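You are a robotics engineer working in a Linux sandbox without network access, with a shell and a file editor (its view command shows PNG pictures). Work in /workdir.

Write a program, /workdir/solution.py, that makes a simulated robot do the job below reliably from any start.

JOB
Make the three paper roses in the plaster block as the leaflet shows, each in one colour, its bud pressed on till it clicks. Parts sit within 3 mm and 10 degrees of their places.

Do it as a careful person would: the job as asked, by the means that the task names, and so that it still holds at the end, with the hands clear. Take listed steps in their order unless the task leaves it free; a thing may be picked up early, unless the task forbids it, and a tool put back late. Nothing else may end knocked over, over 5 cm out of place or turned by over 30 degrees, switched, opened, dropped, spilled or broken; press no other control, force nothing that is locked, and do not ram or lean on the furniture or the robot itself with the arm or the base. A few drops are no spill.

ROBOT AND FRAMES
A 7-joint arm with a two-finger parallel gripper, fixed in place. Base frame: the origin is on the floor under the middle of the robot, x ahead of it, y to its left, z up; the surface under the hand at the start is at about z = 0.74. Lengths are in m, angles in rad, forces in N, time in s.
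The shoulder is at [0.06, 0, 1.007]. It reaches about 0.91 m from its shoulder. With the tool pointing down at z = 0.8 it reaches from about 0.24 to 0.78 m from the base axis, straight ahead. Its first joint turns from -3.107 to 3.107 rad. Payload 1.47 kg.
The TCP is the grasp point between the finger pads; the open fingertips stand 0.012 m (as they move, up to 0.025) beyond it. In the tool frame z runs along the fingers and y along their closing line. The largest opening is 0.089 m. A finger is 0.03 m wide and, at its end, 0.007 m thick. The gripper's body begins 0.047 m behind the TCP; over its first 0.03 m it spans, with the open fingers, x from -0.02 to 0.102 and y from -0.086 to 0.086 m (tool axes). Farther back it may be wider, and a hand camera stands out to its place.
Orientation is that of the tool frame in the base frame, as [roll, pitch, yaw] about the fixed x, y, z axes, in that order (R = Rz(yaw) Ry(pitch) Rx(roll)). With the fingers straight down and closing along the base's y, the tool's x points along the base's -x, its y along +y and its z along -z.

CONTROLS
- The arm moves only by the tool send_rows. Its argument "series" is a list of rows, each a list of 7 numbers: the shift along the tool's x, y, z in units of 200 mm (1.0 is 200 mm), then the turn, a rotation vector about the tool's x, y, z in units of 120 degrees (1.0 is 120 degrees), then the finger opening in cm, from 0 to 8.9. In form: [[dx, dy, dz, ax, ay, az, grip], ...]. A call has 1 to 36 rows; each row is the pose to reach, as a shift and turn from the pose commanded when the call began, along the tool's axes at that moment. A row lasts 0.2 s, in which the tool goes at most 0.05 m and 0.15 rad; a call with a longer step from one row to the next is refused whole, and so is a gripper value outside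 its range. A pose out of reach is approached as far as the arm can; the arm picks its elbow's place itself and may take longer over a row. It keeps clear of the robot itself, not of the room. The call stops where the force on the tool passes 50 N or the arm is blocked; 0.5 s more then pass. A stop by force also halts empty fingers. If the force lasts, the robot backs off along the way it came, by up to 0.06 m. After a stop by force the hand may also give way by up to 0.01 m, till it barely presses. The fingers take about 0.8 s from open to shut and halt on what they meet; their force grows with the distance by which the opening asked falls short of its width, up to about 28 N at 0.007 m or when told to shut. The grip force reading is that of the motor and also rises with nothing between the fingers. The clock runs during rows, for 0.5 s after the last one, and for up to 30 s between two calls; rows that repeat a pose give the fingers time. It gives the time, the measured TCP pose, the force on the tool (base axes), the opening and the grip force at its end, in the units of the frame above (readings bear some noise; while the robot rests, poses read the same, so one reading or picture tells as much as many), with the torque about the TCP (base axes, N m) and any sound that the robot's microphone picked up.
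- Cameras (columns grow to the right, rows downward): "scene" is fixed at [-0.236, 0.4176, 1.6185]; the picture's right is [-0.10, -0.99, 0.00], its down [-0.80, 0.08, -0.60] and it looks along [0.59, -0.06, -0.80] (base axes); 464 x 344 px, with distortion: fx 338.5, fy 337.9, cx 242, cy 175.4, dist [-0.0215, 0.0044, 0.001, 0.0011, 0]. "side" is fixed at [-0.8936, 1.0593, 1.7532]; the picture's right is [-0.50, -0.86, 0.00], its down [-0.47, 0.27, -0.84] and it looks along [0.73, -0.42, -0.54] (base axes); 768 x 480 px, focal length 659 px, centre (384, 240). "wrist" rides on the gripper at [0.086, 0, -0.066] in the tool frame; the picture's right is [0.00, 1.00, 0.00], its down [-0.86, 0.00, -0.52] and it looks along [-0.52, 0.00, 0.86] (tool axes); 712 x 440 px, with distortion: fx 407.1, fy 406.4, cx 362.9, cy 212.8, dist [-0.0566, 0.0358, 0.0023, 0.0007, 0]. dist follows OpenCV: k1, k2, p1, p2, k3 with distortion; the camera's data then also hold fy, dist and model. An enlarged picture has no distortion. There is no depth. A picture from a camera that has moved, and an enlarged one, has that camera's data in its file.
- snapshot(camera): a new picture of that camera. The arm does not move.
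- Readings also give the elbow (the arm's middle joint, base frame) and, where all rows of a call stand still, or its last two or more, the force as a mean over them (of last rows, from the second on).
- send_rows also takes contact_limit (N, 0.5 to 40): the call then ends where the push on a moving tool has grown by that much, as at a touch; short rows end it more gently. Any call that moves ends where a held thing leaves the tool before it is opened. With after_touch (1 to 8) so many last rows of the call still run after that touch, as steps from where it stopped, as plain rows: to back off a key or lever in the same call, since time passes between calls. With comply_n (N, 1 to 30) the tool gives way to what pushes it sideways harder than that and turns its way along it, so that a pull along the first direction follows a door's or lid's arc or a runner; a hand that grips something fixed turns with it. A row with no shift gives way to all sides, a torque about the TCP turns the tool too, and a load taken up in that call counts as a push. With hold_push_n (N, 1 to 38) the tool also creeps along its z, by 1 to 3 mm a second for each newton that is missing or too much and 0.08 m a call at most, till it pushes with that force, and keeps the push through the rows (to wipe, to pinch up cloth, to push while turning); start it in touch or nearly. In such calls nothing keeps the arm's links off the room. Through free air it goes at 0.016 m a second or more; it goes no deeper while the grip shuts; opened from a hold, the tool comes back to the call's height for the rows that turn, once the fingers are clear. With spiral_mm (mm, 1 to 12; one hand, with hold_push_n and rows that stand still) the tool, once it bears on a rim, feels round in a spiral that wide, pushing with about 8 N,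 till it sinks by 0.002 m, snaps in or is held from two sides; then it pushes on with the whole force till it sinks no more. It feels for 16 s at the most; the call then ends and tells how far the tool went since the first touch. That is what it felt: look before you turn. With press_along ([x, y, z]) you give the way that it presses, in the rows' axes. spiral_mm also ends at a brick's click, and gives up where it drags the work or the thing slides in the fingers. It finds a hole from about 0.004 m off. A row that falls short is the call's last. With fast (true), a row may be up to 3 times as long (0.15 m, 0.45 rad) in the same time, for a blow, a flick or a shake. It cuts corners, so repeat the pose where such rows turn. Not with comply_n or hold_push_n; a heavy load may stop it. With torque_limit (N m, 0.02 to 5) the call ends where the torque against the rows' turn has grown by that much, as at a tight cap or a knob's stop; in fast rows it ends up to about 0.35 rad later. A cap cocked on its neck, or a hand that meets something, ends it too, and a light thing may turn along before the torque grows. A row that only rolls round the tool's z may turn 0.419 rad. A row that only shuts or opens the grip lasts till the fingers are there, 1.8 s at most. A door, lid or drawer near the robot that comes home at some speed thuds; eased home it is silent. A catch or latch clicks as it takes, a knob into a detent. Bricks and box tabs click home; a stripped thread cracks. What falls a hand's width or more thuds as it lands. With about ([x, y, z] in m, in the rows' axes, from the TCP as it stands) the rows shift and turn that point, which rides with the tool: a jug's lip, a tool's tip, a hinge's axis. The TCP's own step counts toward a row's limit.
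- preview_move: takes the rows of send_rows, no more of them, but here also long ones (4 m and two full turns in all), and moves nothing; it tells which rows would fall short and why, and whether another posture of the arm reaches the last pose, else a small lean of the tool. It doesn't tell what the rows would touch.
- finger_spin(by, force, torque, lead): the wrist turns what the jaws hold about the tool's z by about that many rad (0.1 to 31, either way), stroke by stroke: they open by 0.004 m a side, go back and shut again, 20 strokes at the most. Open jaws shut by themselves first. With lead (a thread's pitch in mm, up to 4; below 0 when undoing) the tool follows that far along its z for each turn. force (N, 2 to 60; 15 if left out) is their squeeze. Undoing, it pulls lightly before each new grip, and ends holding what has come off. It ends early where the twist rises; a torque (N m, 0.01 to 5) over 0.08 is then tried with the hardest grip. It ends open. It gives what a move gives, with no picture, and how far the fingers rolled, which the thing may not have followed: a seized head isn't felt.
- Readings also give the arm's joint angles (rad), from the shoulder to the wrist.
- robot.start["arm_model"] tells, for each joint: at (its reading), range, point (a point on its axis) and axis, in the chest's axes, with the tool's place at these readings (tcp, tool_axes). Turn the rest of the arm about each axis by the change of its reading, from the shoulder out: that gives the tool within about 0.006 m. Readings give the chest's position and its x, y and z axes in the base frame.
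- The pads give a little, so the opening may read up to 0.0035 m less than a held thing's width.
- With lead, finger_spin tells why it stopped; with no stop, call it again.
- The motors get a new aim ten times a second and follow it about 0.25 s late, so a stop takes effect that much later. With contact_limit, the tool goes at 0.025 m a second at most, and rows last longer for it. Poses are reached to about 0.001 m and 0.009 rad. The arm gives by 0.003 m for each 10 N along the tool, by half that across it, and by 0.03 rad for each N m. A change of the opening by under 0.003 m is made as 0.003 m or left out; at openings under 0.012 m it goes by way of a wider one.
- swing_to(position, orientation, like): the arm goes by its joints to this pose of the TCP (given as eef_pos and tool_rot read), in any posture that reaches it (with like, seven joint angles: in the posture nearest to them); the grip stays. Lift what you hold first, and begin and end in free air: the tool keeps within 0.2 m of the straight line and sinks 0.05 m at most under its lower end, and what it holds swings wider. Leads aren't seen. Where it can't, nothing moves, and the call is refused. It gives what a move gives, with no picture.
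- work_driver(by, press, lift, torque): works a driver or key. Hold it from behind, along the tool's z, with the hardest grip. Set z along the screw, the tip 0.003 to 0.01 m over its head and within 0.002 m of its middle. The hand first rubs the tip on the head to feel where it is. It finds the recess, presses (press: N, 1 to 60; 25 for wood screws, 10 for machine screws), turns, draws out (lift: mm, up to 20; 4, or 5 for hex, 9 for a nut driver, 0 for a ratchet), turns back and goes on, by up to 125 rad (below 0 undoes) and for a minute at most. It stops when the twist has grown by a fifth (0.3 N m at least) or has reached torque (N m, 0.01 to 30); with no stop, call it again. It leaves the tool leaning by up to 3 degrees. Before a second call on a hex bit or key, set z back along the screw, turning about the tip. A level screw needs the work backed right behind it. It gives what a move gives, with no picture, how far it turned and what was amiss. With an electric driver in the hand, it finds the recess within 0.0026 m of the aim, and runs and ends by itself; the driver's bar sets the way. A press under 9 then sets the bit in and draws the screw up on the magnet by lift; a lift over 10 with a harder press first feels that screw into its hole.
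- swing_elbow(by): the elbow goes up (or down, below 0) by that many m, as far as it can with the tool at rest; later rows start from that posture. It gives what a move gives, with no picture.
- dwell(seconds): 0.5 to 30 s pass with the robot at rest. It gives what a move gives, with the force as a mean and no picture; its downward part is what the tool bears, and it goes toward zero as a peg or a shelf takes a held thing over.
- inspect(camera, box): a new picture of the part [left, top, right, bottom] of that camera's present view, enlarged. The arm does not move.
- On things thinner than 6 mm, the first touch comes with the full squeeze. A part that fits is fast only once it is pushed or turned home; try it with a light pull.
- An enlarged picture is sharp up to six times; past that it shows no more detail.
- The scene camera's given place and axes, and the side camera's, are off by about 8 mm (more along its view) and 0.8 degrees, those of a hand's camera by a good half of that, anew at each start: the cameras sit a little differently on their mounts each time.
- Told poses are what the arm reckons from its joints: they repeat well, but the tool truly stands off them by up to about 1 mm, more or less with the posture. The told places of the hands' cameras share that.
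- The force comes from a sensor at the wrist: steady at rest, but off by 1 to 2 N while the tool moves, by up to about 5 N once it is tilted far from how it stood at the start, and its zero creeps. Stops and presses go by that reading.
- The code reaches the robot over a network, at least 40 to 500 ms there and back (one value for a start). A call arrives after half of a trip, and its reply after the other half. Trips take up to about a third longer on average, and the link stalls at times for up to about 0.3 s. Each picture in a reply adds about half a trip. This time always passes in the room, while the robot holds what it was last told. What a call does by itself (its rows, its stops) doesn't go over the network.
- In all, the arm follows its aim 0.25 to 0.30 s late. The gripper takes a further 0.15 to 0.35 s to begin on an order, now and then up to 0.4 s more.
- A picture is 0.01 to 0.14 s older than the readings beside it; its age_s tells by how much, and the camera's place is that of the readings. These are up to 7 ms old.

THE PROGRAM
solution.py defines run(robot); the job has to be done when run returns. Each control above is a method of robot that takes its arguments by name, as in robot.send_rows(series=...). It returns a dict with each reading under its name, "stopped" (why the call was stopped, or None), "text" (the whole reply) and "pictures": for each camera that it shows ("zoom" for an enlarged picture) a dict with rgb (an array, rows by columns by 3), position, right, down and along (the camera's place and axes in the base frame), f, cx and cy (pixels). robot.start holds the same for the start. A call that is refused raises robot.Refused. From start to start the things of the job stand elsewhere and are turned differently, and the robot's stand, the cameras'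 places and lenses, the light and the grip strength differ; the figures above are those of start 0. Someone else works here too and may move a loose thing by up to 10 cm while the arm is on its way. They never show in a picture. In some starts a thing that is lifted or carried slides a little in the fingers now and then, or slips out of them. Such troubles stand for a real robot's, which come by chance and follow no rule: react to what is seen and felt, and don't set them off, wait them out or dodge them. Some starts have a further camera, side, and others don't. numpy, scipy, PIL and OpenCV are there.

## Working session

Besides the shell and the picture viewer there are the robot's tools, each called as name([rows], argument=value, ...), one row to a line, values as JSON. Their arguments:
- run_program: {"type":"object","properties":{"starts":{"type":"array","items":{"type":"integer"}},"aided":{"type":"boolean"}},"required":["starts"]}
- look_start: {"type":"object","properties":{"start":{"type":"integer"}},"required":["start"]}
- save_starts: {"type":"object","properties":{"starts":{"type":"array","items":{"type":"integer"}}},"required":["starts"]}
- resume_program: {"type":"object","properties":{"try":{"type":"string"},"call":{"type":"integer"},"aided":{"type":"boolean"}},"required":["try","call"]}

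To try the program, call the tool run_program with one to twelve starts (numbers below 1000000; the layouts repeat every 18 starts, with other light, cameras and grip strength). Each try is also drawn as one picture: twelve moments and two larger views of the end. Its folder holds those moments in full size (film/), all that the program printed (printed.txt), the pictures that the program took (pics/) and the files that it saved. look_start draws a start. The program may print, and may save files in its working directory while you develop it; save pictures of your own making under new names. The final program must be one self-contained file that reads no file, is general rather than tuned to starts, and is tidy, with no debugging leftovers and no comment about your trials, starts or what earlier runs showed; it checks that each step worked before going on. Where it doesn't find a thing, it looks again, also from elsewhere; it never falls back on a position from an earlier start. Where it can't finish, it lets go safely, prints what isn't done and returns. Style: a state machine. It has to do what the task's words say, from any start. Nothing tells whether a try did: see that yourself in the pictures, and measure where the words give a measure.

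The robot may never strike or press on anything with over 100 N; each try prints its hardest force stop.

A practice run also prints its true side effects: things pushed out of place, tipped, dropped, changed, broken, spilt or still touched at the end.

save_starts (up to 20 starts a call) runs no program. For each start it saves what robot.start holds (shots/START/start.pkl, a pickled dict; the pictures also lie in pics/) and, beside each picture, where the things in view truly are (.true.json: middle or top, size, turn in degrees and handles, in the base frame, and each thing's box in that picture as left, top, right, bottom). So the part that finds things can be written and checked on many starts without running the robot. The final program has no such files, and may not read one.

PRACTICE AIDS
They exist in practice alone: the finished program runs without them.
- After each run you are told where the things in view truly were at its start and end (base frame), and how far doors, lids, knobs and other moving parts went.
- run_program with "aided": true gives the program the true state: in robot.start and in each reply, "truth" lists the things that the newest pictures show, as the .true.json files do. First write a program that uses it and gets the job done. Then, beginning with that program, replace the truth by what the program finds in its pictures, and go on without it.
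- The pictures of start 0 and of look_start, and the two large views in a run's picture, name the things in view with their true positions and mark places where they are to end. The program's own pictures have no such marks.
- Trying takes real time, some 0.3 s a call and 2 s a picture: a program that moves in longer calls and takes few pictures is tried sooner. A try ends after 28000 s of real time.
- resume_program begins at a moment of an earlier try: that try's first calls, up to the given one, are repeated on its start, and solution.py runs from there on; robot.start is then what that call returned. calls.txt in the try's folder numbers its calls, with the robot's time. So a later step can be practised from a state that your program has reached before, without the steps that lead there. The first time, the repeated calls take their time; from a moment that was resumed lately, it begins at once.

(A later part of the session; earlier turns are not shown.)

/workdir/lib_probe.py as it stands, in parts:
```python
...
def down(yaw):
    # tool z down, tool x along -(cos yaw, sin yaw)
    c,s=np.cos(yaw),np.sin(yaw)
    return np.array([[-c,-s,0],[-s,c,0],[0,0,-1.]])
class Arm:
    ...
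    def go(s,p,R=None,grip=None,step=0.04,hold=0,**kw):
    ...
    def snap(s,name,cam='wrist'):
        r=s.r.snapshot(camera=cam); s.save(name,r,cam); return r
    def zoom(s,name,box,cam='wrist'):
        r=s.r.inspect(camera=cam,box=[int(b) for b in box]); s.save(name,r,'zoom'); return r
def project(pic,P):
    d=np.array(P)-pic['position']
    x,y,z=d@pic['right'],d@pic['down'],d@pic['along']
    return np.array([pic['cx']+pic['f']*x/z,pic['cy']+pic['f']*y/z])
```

View /workdir/v/row2.png

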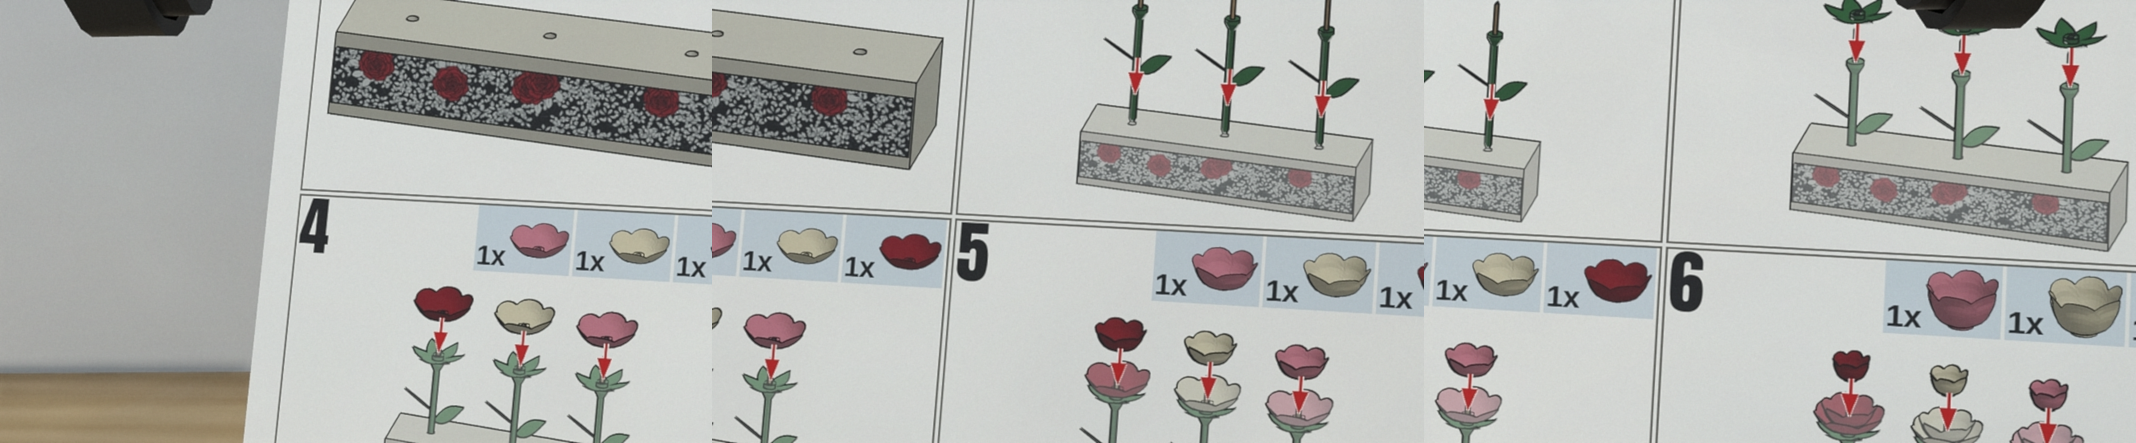

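View /workdir/v/row1.png

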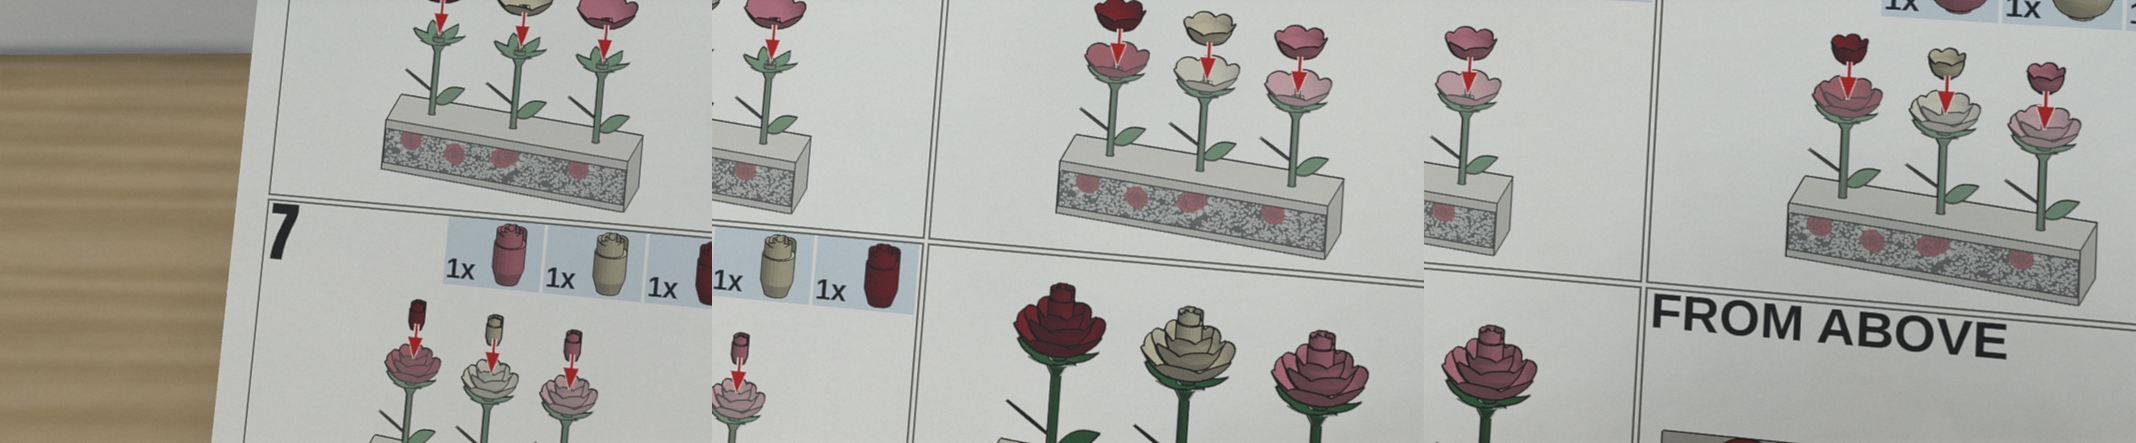

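View /workdir/v/row0.png

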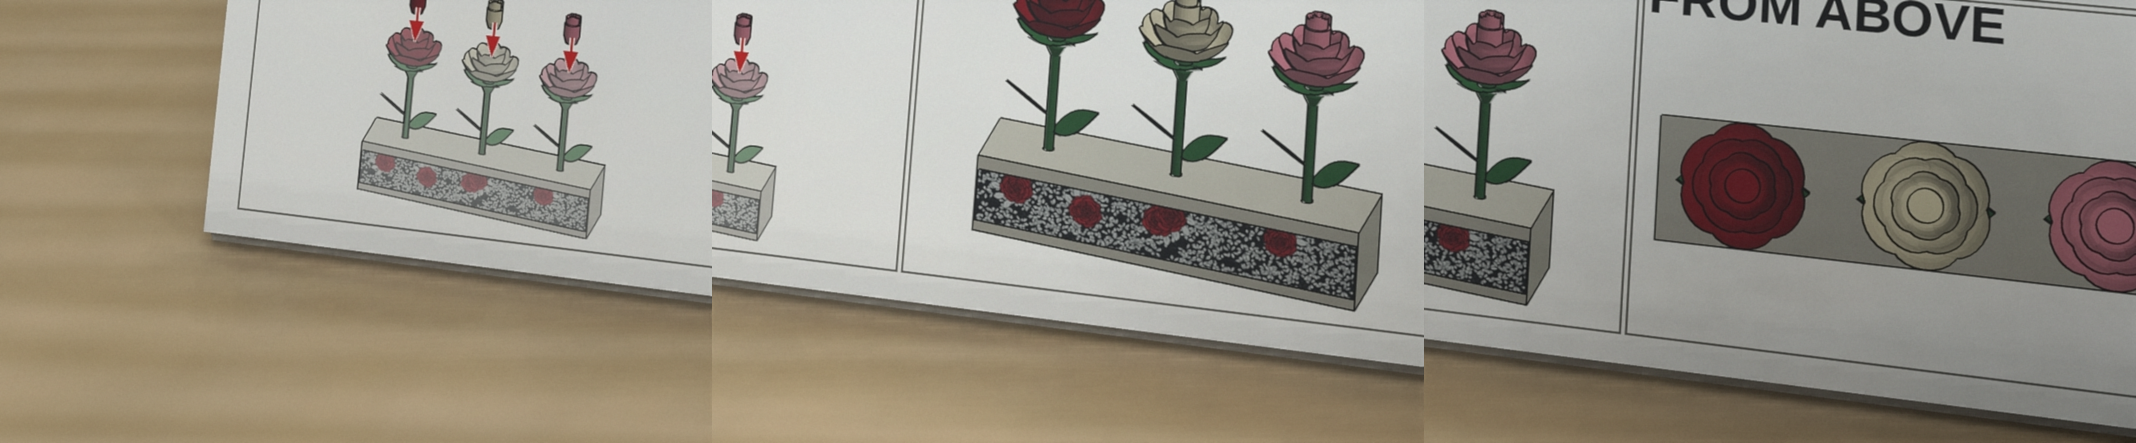

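View /workdir/runs/003_start2/film.png

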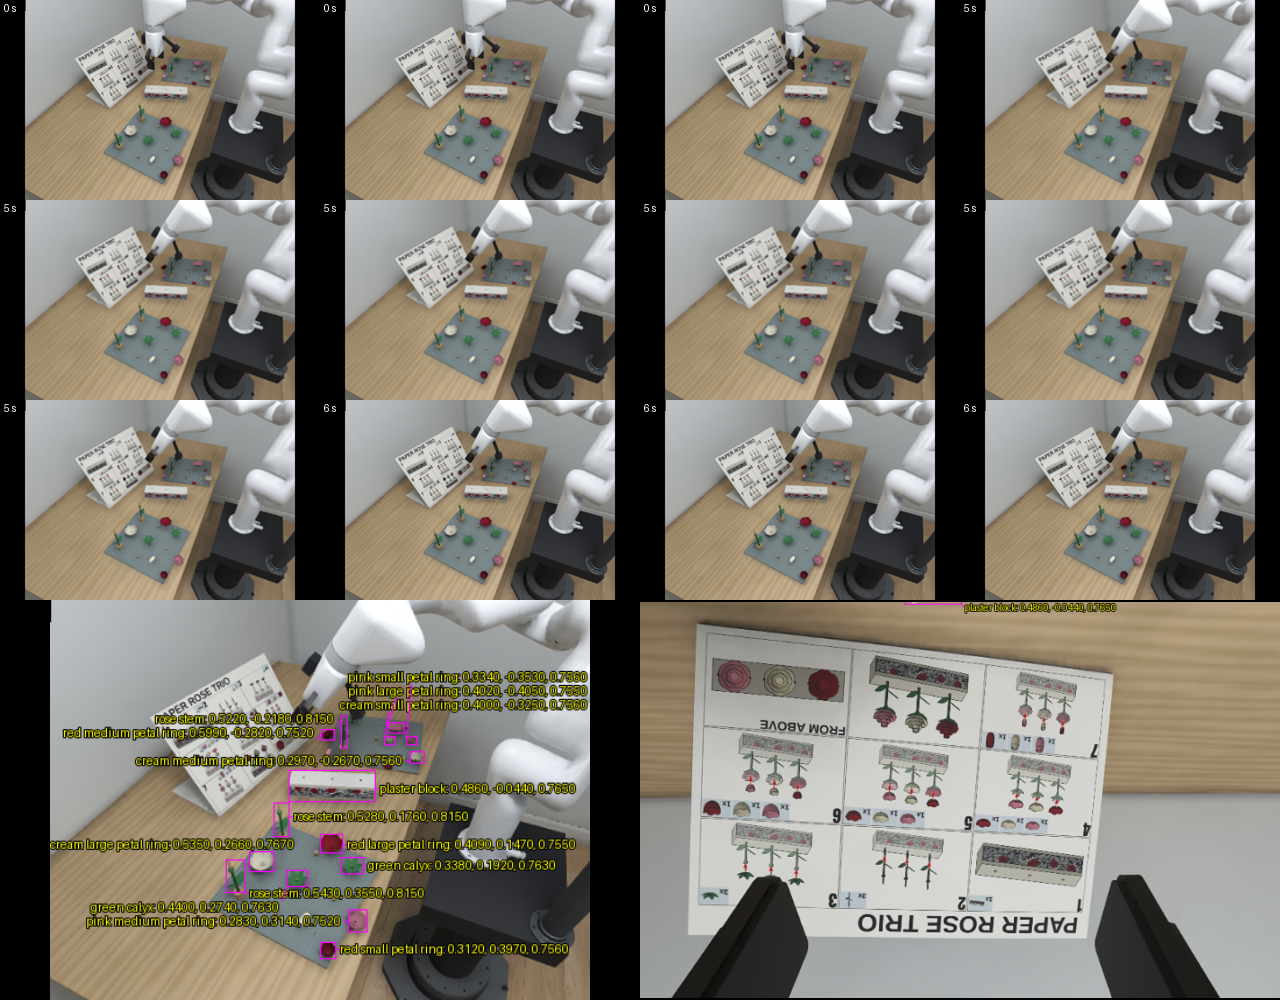

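```bash
cd /workdir; cat lib_probe.py > solution.py; cat >> solution.py <<'EOF'
CAMP=np.array([0.086,0,-0.066]); CAMZ=np.array([-0.517,0,0.856])
def view_pose(P,yaw,elev,dist):
    # camera looks at P; elev = angle of view below horizontal (deg), heading yaw
    R=down(yaw)@Rot.from_euler('y',-(58.87-elev),degrees=True).as_matrix()
    return np.array(P)-R@(CAMP+CAMZ*dist),R
def zoom_at(a,name,half=60,c=(363,213)):
    return a.zoom(name,[c[0]-half,c[1]-half*440/712,c[0]+half,c[1]+half*440/712])
def look(a,name,P,yaw,elev,dist,half):
    p,R=view_pose(P,np.radians(yaw),elev,dist)
    a.go(p,R,hold=1); zoom_at(a,name,half)
def run(robot):
    a=Arm(robot)
    R=down(0)@Rot.from_euler('y',-33,degrees=True).as_matrix()
    r=a.go([0.53,0.0,1.03],R)
    a.zoom('above',[70,8,190,82]); a.zoom('above2',[140,8,260,82]); a.zoom('final',[235,10,420,124])
    a.go([0.40,0.2,1.0],down(0))
    look(a,'cl_top',[0.535,0.266,0.767],0,90,0.24,60)
    look(a,'calyx_top',[0.44,0.274,0.763],0,90,0.24,60)
    look(a,'calyx_side',[0.44,0.274,0.763],0,35,0.24,60)
    look(a,'stem_side',[0.528,0.176,0.815],0,30,0.26,200)
    zoom_at(a,'stem_tip',60,(363,115))
    zoom_at(a,'stem_foot',60,(363,280))
    look(a,'cl_side',[0.535,0.266,0.767],0,30,0.24,60)
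    look(a,'bud_top',[0.388,0.335,0.752],0,90,0.22,60)
    look(a,'bud_end',[0.388,0.335,0.752],80,35,0.24,60)
    look(a,'rs_side',[0.312,0.397,0.756],80,35,0.24,60)
    look(a,'rs_top',[0.312,0.397,0.756],40,90,0.22,60)
    look(a,'pm_top',[0.283,0.314,0.752],40,90,0.22,60)
    a.go([0.40,0.2,1.0],down(0))
    look(a,'blockL',[0.486,-0.044,0.77],-72,40,0.30,200)
    a.go([0.40,0.0,1.0],down(0))
    look(a,'block_top',[0.486,-0.044,0.79],0,90,0.22,60)
    a.go([0.45,-0.2,1.0],down(0.5))
    look(a,'blockR',[0.486,-0.044,0.77],100,45,0.30,200)
    a.go([0.40,-0.3,1.0],down(0))
    look(a,'cm_top',[0.297,-0.267,0.756],-40,90,0.22,60)
    look(a,'cm_side',[0.297,-0.267,0.756],-70,40,0.24,60)
    look(a,'cs_side',[0.4,-0.325,0.756],-40,35,0.24,60)
    look(a,'pl_side',[0.402,-0.405,0.755],-40,35,0.24,60)
    a.snap('end')
EOF
```

```text
(no output)
```

run_program(starts=[2], aided=true)

```text
start 2: the program ran to its end; ended at 56 s after 46 calls; force stops 0; side effects: none; picture: runs/004_start2/film.png
truly, at the start (base frame, m): plaster block middle [0.486, -0.044, 0.765], turned 18.0 degrees; rose stem middle [0.543, 0.355, 0.815], turned -95.0 degrees; green calyx middle [0.44, 0.274, 0.763], turned -95.0 degrees; red large petal ring middle [0.409, 0.147, 0.755], turned 90.0 degrees; red medium petal ring middle [0.599, -0.282, 0.752], turned 169.0 degrees; red small petal ring middle [0.312, 0.397, 0.756], turned -34.0 degrees; rose stem middle [0.528, 0.176, 0.815], turned -95.0 degrees; green calyx middle [0.338, 0.192, 0.763], turned -95.0 degrees; cream large petal ring middle [0.535, 0.266, 0.767], turned -95.0 degrees; cream medium petal ring middle [0.297, -0.267, 0.756], turned -8.0 degrees; cream small petal ring middle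 [0.4, -0.325, 0.756], turned -162.0 degrees; rose stem middle [0.522, -0.218, 0.815], turned -80.0 degrees; green calyx middle [0.554, -0.395, 0.763], turned -80.0 degrees; pink large petal ring middle [0.402, -0.405, 0.755], turned -175.0 degrees; pink medium petal ring middle [0.283, 0.314, 0.752], turned -72.0 degrees; pink small petal ring middle [0.334, -0.353, 0.756], turned 145.0 degrees
truly, at the end (base frame, m): plaster block middle [0.486, -0.044, 0.765], turned 18.0 degrees; rose stem middle [0.543, 0.355, 0.815], turned -95.0 degrees; green calyx middle [0.44, 0.274, 0.763], turned -95.0 degrees; red large petal ring middle [0.409, 0.147, 0.755], turned 90.0 degrees; red medium petal ring middle [0.599, -0.282, 0.752], turned 169.0 degrees; red small petal ring middle [0.312, 0.397, 0.756], turned -34.0 degrees; rose stem middle [0.528, 0.176, 0.815], turned -95.0 degrees; green calyx middle [0.338, 0.192, 0.763], turned -95.0 degrees; cream large petal ring middle [0.535, 0.266, 0.767], turned -95.0 degrees; cream medium petal ring middle [0.297, -0.267, 0.756], turned -8.0 degrees; cream small petal ring middle [0.4, -0.325, 0.756], turned -162.0 degrees; rose stem middle [0.522, -0.218, 0.815], turned -80.0 degrees; green calyx middle [0.554, -0.395, 0.763], turned -80.0 degrees; pink large petal ring middle [0.402, -0.405, 0.755], turned -175.0 degrees; pink medium petal ring middle [0.283, 0.314, 0.752], turned -72.0 degrees; pink small petal ring middle [0.334, -0.353, 0.756], turned 145.0 degrees
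```

```bash
cd /workdir; cat > mont.py <<'EOF'
import cv2,numpy as np,sys
def mont(files,out,nc=2,w=712,h=440,flip=False,labels=None):
    ims=[]
    for k,f in enumerate(files):
        im=cv2.imread(f) if isinstance(f,str) else f
        if flip: im=im[::-1,::-1]
        s=min(w/im.shape[1],h/im.shape[0])
        im=cv2.resize(im,None,fx=s,fy=s,interpolation=cv2.INTER_AREA if s<1 else cv2.INTER_CUBIC)[:h,:w]
        c=np.zeros((h,w,3),np.uint8); c[:im.shape[0],:im.shape[1]]=im
        lab=labels[k] if labels else (f.split('/')[-1][:-4] if isinstance(f,str) else '')
        cv2.putText(c,lab,(4,16),0,0.5,(0,255,255),1)
        ims.append(c)
    while len(ims)%nc: ims.append(np.zeros((h,w,3),np.uint8))
    cv2.imwrite(out,np.vstack([np.hstack(ims[i:i+nc]) for i in range(0,len(ims),nc)]))
if __name__=='__main__':
    mont(sys.argv[5:],sys.argv[1],int(sys.argv[2]),int(sys.argv[3]),int(sys.argv[4]))
EOF
python3 -c "
from mont import *
d='runs/004_start2/'
mont([d+n+'.png' for n in 'above above2 final blockL blockR block_top'.split()],'v/a.png',flip=True)
mont([d+n+'.png' for n in 'cl_top cl_side calyx_top calyx_side stem_side stem_tip'.split()],'v/b.png',flip=True)
mont([d+n+'.png' for n in 'stem_foot bud_top bud_end rs_side rs_top pm_top'.split()],'v/c.png',flip=True)
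mont([d+n+'.png' for n in 'cm_top cm_side cs_side pl_side'.split()],'v/d.png',flip=True)
"
```

```text
(no output)
```

View /workdir/v/a.png

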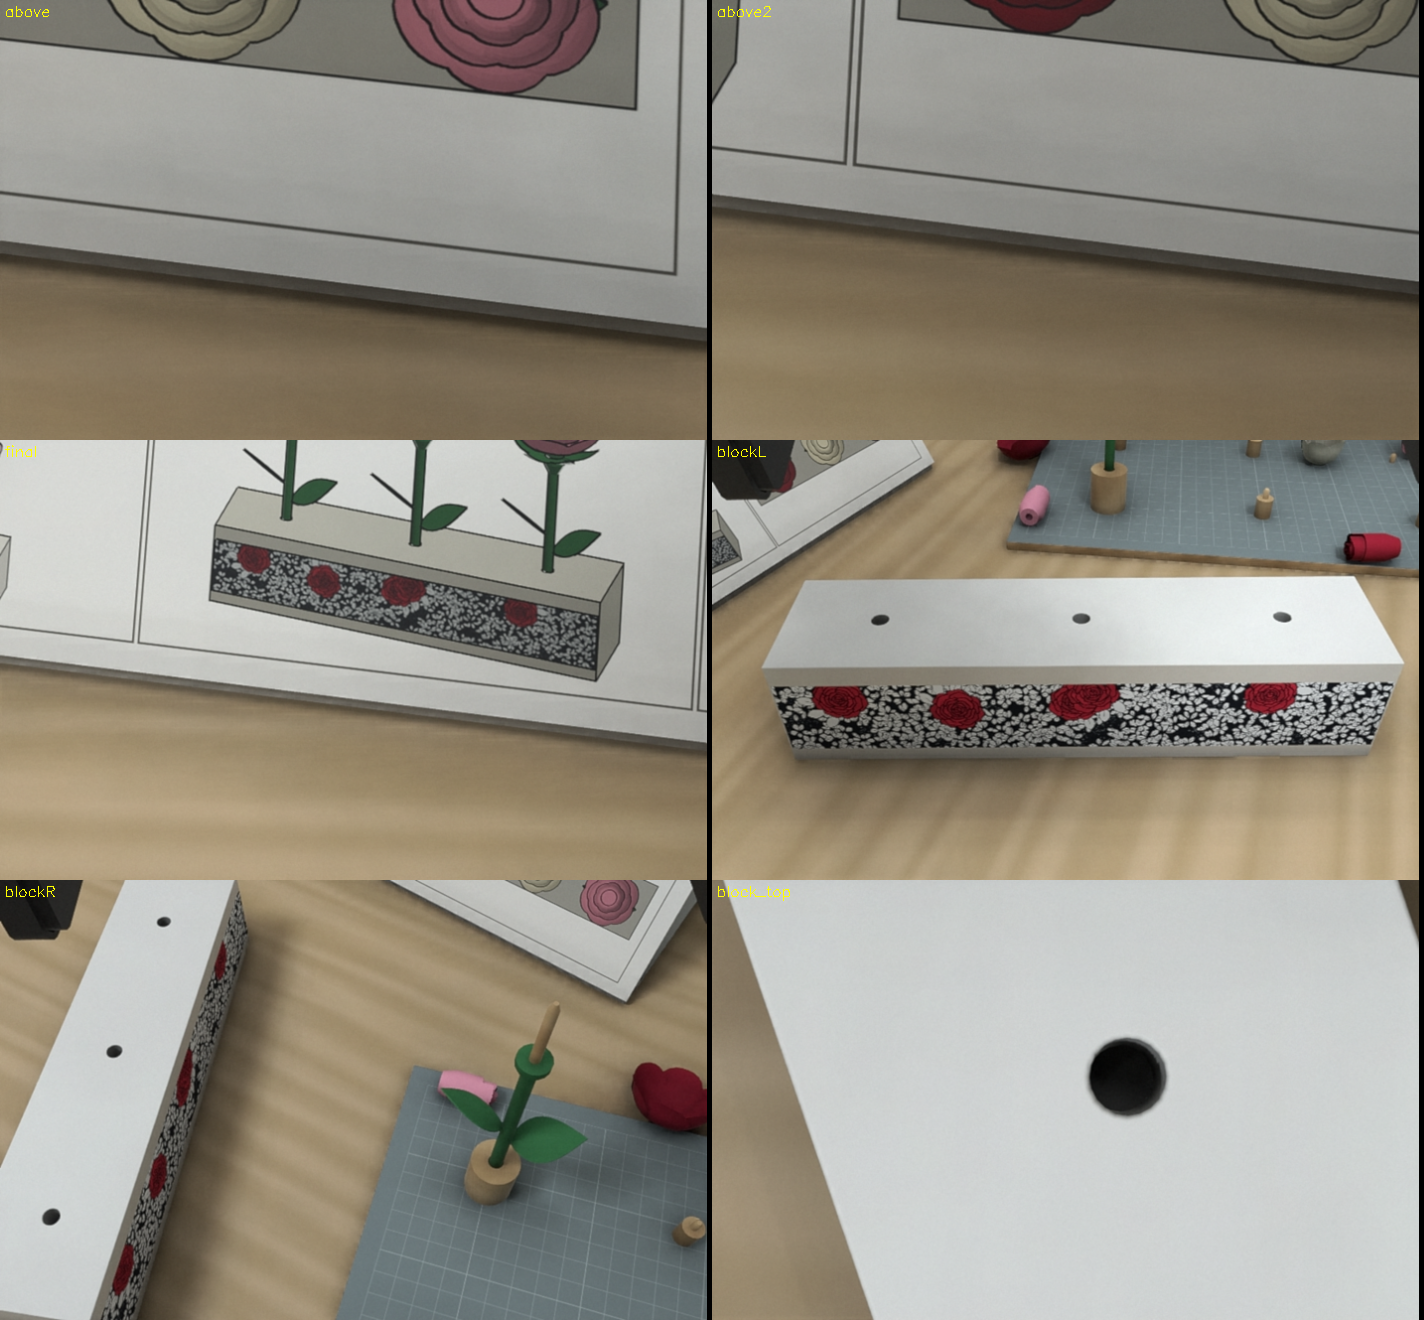

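View /workdir/v/b.png

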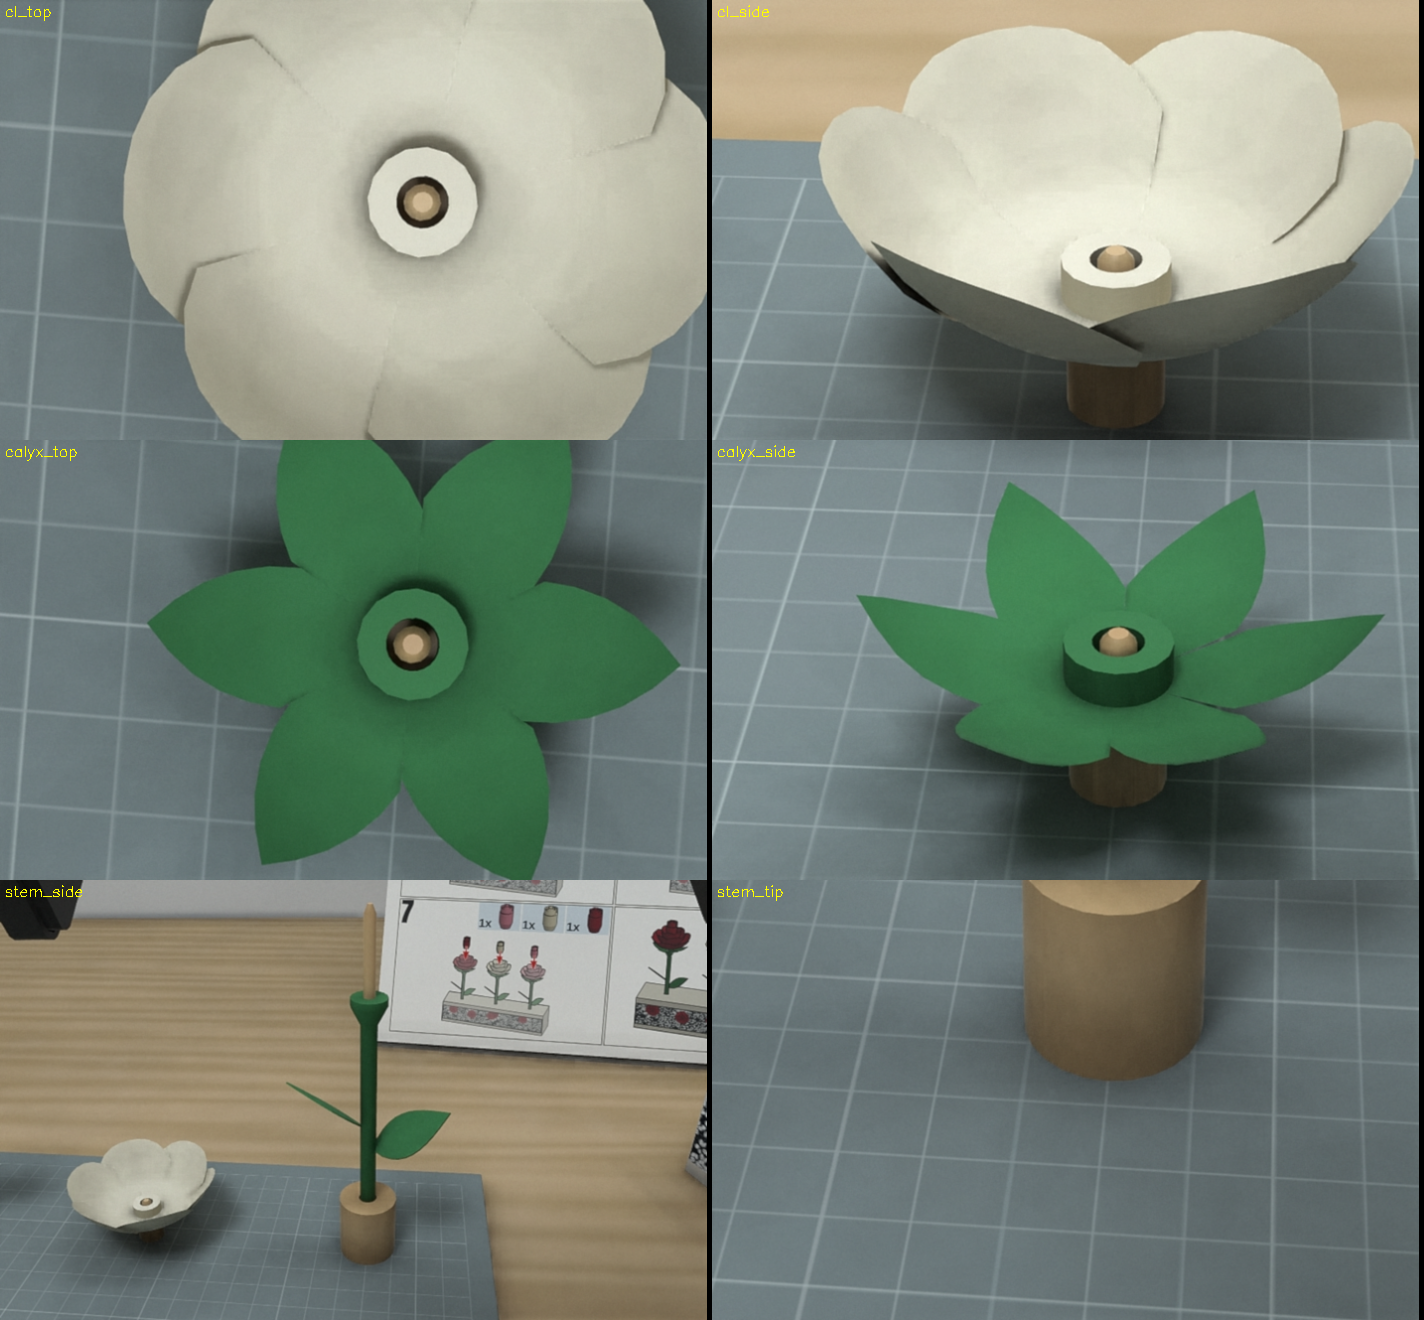

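View /workdir/v/c.png

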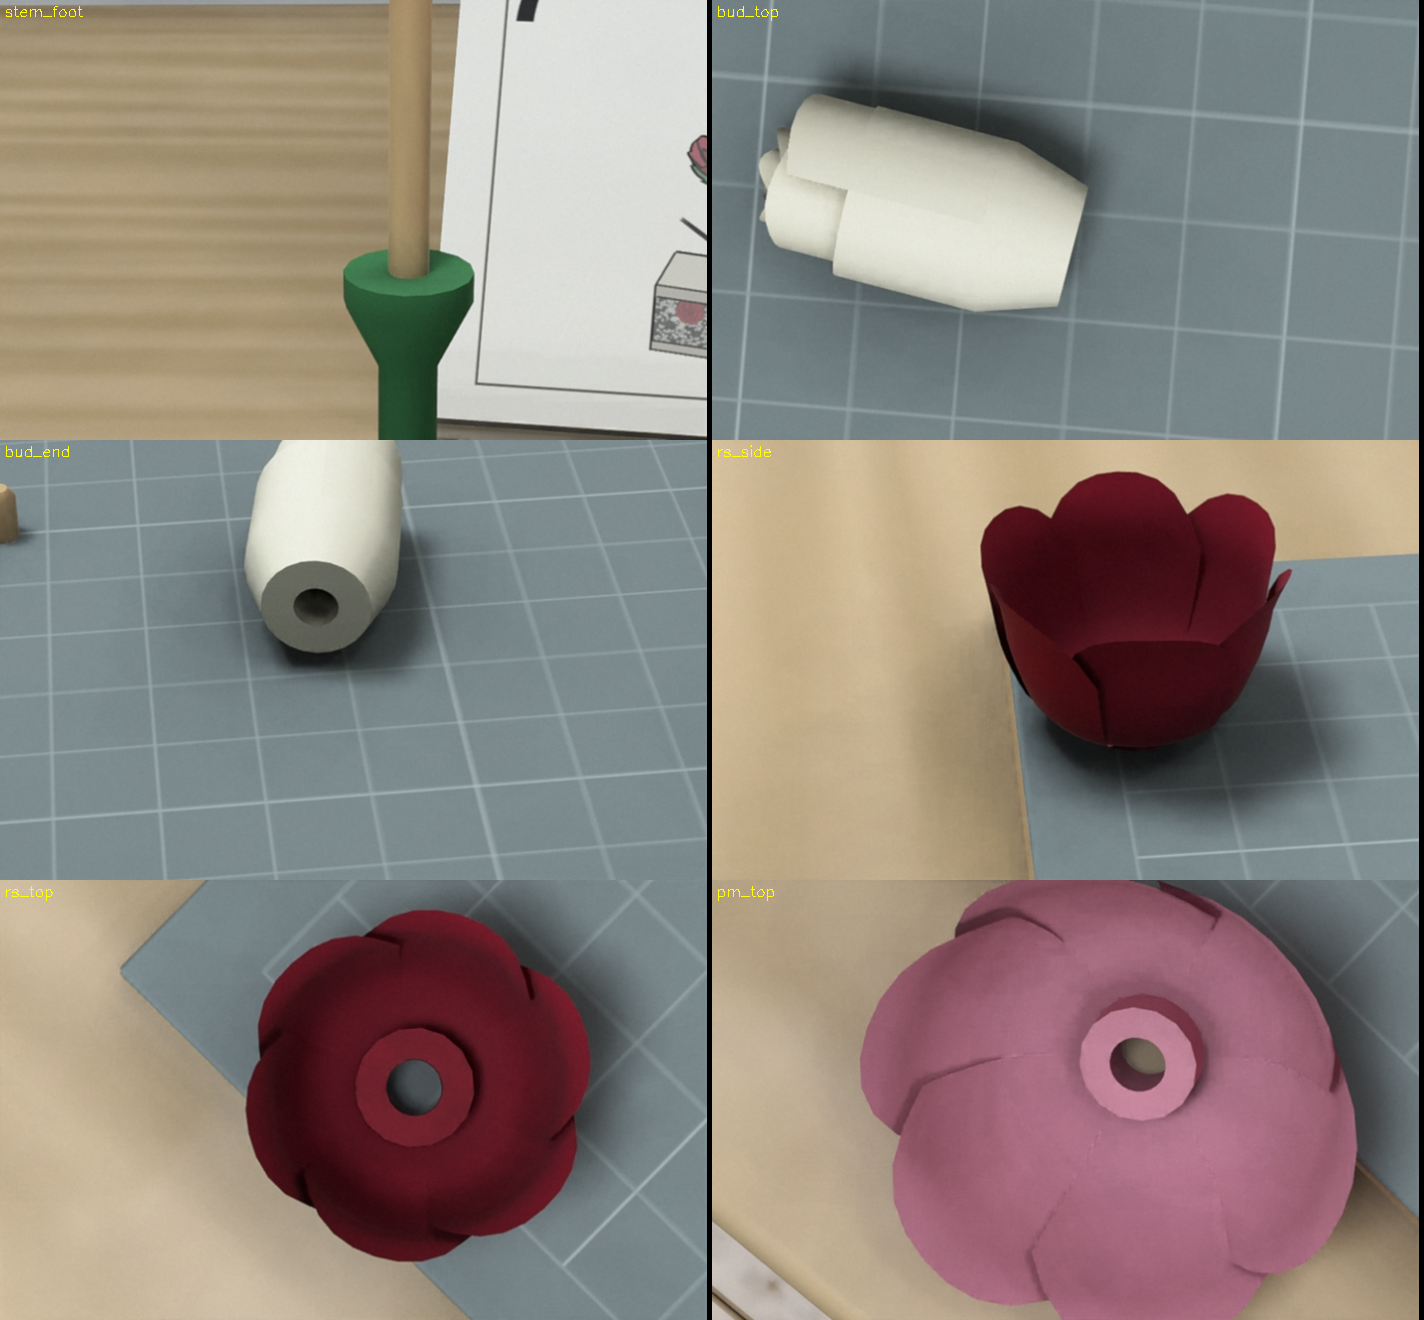

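View /workdir/v/d.png

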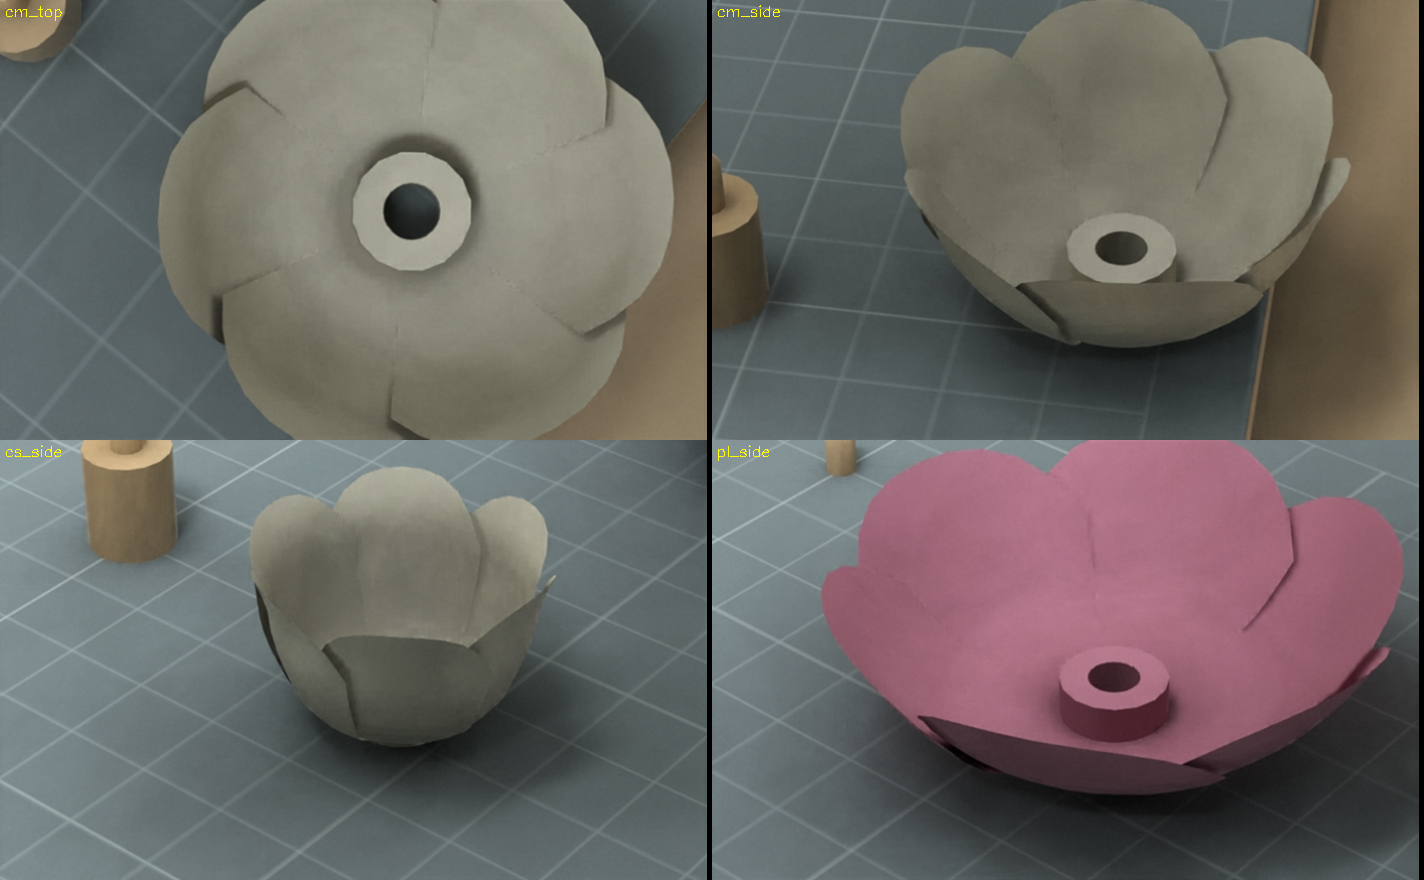

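```bash
cd /workdir
cat > kin.py <<'EOF'
import numpy as np
from scipy.spatial.transform import Rotation as Rot
def rodr(a,t):
    x,y,z=a; K=np.array([[0,-z,y],[z,0,-x],[-y,x,0]])
    return np.eye(3)+np.sin(t)*K+(1-np.cos(t))*K@K
class Kin:
    def __init__(s,start):
        m=start['arm_model']; o=np.array(start['chest position']); A=np.array(start['chest axes']).T
        s.at=np.array(m['at']); s.lim=np.array(m['range'])
        s.pt=np.array(m['point'])@A.T+o; ax=np.array(m['axis'])@A.T; s.ax=ax/np.linalg.norm(ax,axis=1)[:,None]
        s.tcp=A@np.array(m['tcp'])+o; s.Rt=Rot.from_matrix(A@np.array(m['tool_axes']).T).as_matrix()
    def fk(s,q):
        R=np.eye(3); t=np.zeros(3); P=[];A=[]
        for i in range(7):
            P.append(R@s.pt[i]+t); A.append(R@s.ax[i])
            Ri=rodr(s.ax[i],q[i]-s.at[i]); t=t+R@(s.pt[i]-Ri@s.pt[i]); R=R@Ri
        return R@s.tcp+t,R@s.Rt,np.array(P),np.array(A)
    def ik(s,p,R,q0,it=60):
        q=np.array(q0,float)
        for k in range(it):
            pp,RR,P,A=s.fk(q)
            e=np.r_[p-pp,0.3*Rot.from_matrix(R@RR.T).as_rotvec()]
            J=np.vstack([np.cross(A,pp-P).T,0.3*A.T])
            Ji=J.T@np.linalg.inv(J@J.T+1e-4*np.eye(6))
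            z=np.zeros(7); z[2]=-0.3*q[2]
            dq=Ji@e+(z-Ji@J@z if k<it-10 else 0)
            dq*=min(1,0.3/max(1e-9,abs(dq).max()))
            q=np.clip(q+dq,s.lim[:,0],s.lim[:,1])
        return q,np.linalg.norm(e)
EOF
python3 -c "
import pickle,numpy as np
from kin import *
from lib_probe import *
np.set_printoptions(precision=3,suppress=True)
k=Kin(pickle.load(open('shots/2/start.pkl','rb')))
for s in [0,5,9]:
    d=pickle.load(open(f'shots/{s}/start.pkl','rb'))
    p,R,P,A=k.fk(d['joint angles']); print(p,d['eef_pos'],P[3],d['elbow'])
p,R,P,A=k.fk(np.zeros(7)); print(p,R,P,A)
for yaw in [30,90,180,270]:
    print(k.ik(np.array([.5,0,.9]),down(np.radians(yaw)),[0,0,0,1.5,0,1.5,np.pi-np.radians(yaw)]))
"
cat lib_probe.py kin.py > solution.py; cat >> solution.py <<'EOF'
CAMP=np.array([0.086,0,-0.066]); CAMZ=np.array([-0.517,0,0.856])
np.set_printoptions(precision=4,suppress=True,linewidth=200)
def view_pose(P,yaw,elev,dist):
    R=down(yaw)@Rot.from_euler('y',-(58.87-elev),degrees=True).as_matrix()
    return np.array(P)-R@(CAMP+CAMZ*dist),R
def zoom_at(a,name,half=60,c=(363,213)):
    return a.zoom(name,[c[0]-half,c[1]-half*440/712,c[0]+half,c[1]+half*440/712])
def swing(a,k,p,R,yaw):
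    az=np.arctan2(p[1],p[0]-.06)
    q,e=k.ik(np.array(p),R,[az,0,0,1.5,0,1.5,(az-yaw)%(2*np.pi)-np.pi])
    a.last=a.r.swing_to(position=list(map(float,p)),orientation=list(map(float,Rot.from_matrix(R).as_euler('xyz'))),like=list(map(float,q)))
    print('swing',q,e,'got',a.last['joint angles'],a.last['clock'],a.p-p)
def run(robot):
    a=Arm(robot); k=Kin(robot.start)
    B=[0.486,-0.044,0.79]
    a.go([0.42,0.0,1.05],down(0))
    print(robot.preview_move(series=[[0,0,0,0,0,-1.0,8.9]])['text'])
    swing(a,k,[0.42,-0.04,1.05],down(np.radians(108)),np.radians(108))
    n=0
    for yaw,elev,d in [(108,40,.3),(108,60,.25),(108,85,.25),(150,70,.28),(198,80,.28),(245,70,.28),(288,85,.25),(288,60,.25),(288,40,.3),(330,60,.3)]:
        p,R=view_pose(B,np.radians(yaw),elev,d)
        a.go(p,R,hold=1); a.snap(f'cal{n}'); print(yaw,elev,a.last['joint angles'],a.p-p,a.last['clock'])
        if elev==40: zoom_at(a,f'side{n}',180,(363,190))
        n+=1
    a.go([0.40,0.0,1.0],down(np.radians(-60)))
    # touches on the table at several openings
    for g in [8.9,7,5,3,1.5,0]:
        a.go([0.36,0.03,0.78],down(np.radians(-72)),grip=g,hold=5)
        a.snap(f'fing{g}')
        r=a.go([0.36,0.03,0.745],step=0.002,contact_limit=3)
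        print(g,r['eef_pos'],r['ft_force'],r['grip_width'],r['clock'])
        if g==0: print(r['text'])
        a.go([0.36,0.03,0.78])
    a.go([0.40,0.03,1.0],down(np.radians(-72)),grip=8.9,hold=5)
    r=a.snap('sidecam','side'); u=project(r['pictures']['side'],[0.40,0.03,1.1]); a.zoom('grip1',[u[0]-120,u[1]-75,u[0]+120,u[1]+75],'side')
    a.go([0.40,0.03,1.0],down(np.radians(-162)),grip=8.9,hold=1); a.zoom('grip2',[u[0]-120,u[1]-75,u[0]+120,u[1]+75],'side')
EOF
```

```text
[0.422 0.096 1.044] [0.4219, 0.0967, 1.0441] [ 0.094 -0.172  1.248] [0.0941, -0.1721, 1.247]
[ 0.421 -0.297  1.007] [0.4217, -0.2972, 1.0074] [ 0.094 -0.028  1.301] [0.0941, -0.0282, 1.3012]
[0.429 0.317 1.01 ] [0.4294, 0.317, 1.0104] [0.108 0.041 1.298] [0.1077, 0.0399, 1.298]
[-0.041 -0.     1.889] [[-1.  0.  0.]
 [-0. -1.  0.]
 [ 0.  0.  1.]] [[ 0.06  -0.     1.007]
 [ 0.06  -0.     1.007]
 [ 0.06  -0.     1.3  ]
 [ 0.113 -0.     1.3  ]
 [ 0.035 -0.     1.643]
 [ 0.035 -0.     1.643]
 [-0.041 -0.     1.74 ]] [[ 0.  0.  1.]
 [-0.  1.  0.]
 [ 0.  0.  1.]
 [-0.  1. -0.]
 [ 0.  0.  1.]
 [-0.  1. -0.]
 [ 0.  0.  1.]]
(array([-0.   , -0.015, -0.   ,  2.262,  0.   ,  0.894,  2.618]), np.float64(4.202431108521041e-16))
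(array([-0.   , -0.014, -0.   ,  2.262,  0.   ,  0.894,  1.571]), np.float64(3.5272214046666176e-16))
(array([ 0.   , -0.015,  0.   ,  2.262,  0.   ,  0.894,  0.   ]), np.float64(2.9867515947883454e-16))
(array([ 0.   , -0.015,  0.   ,  2.262,  0.   ,  0.894, -1.57 ]), np.float64(3.9499028806661215e-16))
```

run_program(starts=[2], aided=true)

```text
start 2: the program ran to its end; ended at 78 s after 55 calls; force stops 0; side effects: none; picture: runs/005_start2/film.png
truly, at the start (base frame, m): plaster block middle [0.486, -0.044, 0.765], turned 18.0 degrees; rose stem middle [0.543, 0.355, 0.815], turned -95.0 degrees; green calyx middle [0.44, 0.274, 0.763], turned -95.0 degrees; red large petal ring middle [0.409, 0.147, 0.755], turned 90.0 degrees; red medium petal ring middle [0.599, -0.282, 0.752], turned 169.0 degrees; red small petal ring middle [0.312, 0.397, 0.756], turned -34.0 degrees; rose stem middle [0.528, 0.176, 0.815], turned -95.0 degrees; green calyx middle [0.338, 0.192, 0.763], turned -95.0 degrees; cream large petal ring middle [0.535, 0.266, 0.767], turned -95.0 degrees; cream medium petal ring middle [0.297, -0.267, 0.756], turned -8.0 degrees; cream small petal ring middle [0.4, -0.325, 0.756], turned -162.0 degrees; rose stem middle [0.522, -0.218, 0.815], turned -80.0 degrees; green calyx middle [0.554, -0.395, 0.763], turned -80.0 degrees; pink large petal ring middle [0.402, -0.405, 0.755], turned -175.0 degrees; pink medium petal ring middle [0.283, 0.314, 0.752], turned -72.0 degrees; pink small petal ring middle [0.334, -0.353, 0.756], turned 145.0 degrees
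truly, at the end (base frame, m): plaster block middle [0.486, -0.044, 0.765], turned 18.0 degrees; rose stem middle [0.543, 0.355, 0.815], turned -95.0 degrees; green calyx middle [0.44, 0.274, 0.763], turned -95.0 degrees; red large petal ring middle [0.409, 0.147, 0.755], turned 90.0 degrees; red medium petal ring middle [0.599, -0.282, 0.752], turned 169.0 degrees; red small petal ring middle [0.312, 0.397, 0.756], turned -34.0 degrees; rose stem middle [0.528, 0.176, 0.815], turned -95.0 degrees; green calyx middle [0.338, 0.192, 0.763], turned -95.0 degrees; cream large petal ring middle [0.535, 0.266, 0.767], turned -95.0 degrees; cream medium petal ring middle [0.297, -0.267, 0.756], turned -8.0 degrees; cream small petal ring middle [0.4, -0.325, 0.756], turned -162.0 degrees; rose stem middle [0.522, -0.218, 0.815], turned -80.0 degrees; pink large petal ring middle [0.402, -0.405, 0.755], turned -175.0 degrees; pink medium petal ring middle [0.283, 0.314, 0.752], turned -72.0 degrees; pink small petal ring middle [0.334, -0.353, 0.756], turned 145.0 degrees; red rose bud middle [0.367, -0.202, 0.754], turned -72.0 degrees
0.0009] 12.8
150 70 [0.093, -0.19, -0.178, 2.281, -0.148, 0.878, 0.522] [-0.0005 -0.0005 -0.0009] 15.4
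198 80 [0.262, -0.422, -0.417, 2.52, 0.002, 0.677, -0.469] [0.     0.0002 0.0008] 18.0
245 70 [0.483, -0.187, -0.585, 2.222, 0.087, 1.012, -1.269] [-0.0002 -0.0001 -0.0011] 20.5
288 85 [0.375, 0.183, -0.764, 1.95, 0.475, 1.401, -2.454] [ 0.0004  0.0007 -0.    ] 23.0
288 60 [0.564, -0.175, -0.564, 2.285, -0.087, 1.016, -1.836] [-0.      0.0003  0.0001] 25.1
288 40 [0.627, -0.227, -0.25, 2.349, -0.438, 1.079, -1.274] [ 0.0006 -0.0003 -0.0004] 27.0
330 60 [0.709, -0.429, -0.653, 2.318, -0.267, 1.203, -2.414] [-0.0002 -0.0004  0.0009] 29.8
stopped stopped in row 16: the force on the tool changed by as much as was asked; the commanded pose now lies on the row's line, as far along as the tool got
8.9 [0.3598, 0.0309, 0.7524] [-1.0, 0.0, 1.3] 0.0887 38.9
stopped stopped in row 13: the force on the tool changed by as much as was asked; the commanded pose now lies on the row's line, as far along as the tool got
7 [0.3607, 0.03, 0.759] [-0.1, 0.1, 0.9] 0.07 45.4
stopped stopped in row 11: the force on the tool changed by as much as was asked; the commanded pose now lies on the row's line, as far along as the tool got
5 [0.3608, 0.0297, 0.763] [-0.2, 0.2, 0.7] 0.05 51.6
stopped stopped in row 10: the force on the tool changed by as much as was asked; the commanded pose now lies on the row's line, as far along as the tool got
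3 [0.3605, 0.0301, 0.765] [0.1, 0.1, 0.3] 0.03 57.6
stopped stopped in row 10: the force on the tool changed by as much as was asked; the commanded pose now lies on the row's line, as far along as the tool got
1.5 [0.3597, 0.03, 0.7653] [0.3, 0.0, 0.1] 0.0147 63.5
stopped stopped in row 10: the force on the tool changed by as much as was asked; the commanded pose now lies on the row's line, as far along as the tool got
0 [0.3602, 0.0306, 0.7644] [-0.1, -0.1, 0.3] 0.0 69.5
clock: 69.5
eef_pos: [0.3602, 0.0306, 0.7644]
tool_rot: [-3.14, -0.004, 1.883]
ft_force: [-0.1, -0.1, 0.3]
moment: [-0.02, -0.03, 0.0]
grip_width: 0.0
grasp_force: 22.3
joint angles: [0.614, -0.084, -0.541, 2.845, -0.112, 0.374, -1.705]
elbow: [0.092, -0.0109, 1.3031]
joints allow a turn about the tool's z of: [4.712, -1.396]
chest position: [0.0002, -0.0001, 1.0071]
chest axes: [[1.0, 0.0, 0.0], [0.0, 1.0, 0.0], [0.0, 0.0, 1.0]]
stopped in row 10: the force on the tool changed by as much as was asked; the commanded pose now lies on the row's line, as far along as the tool got
```

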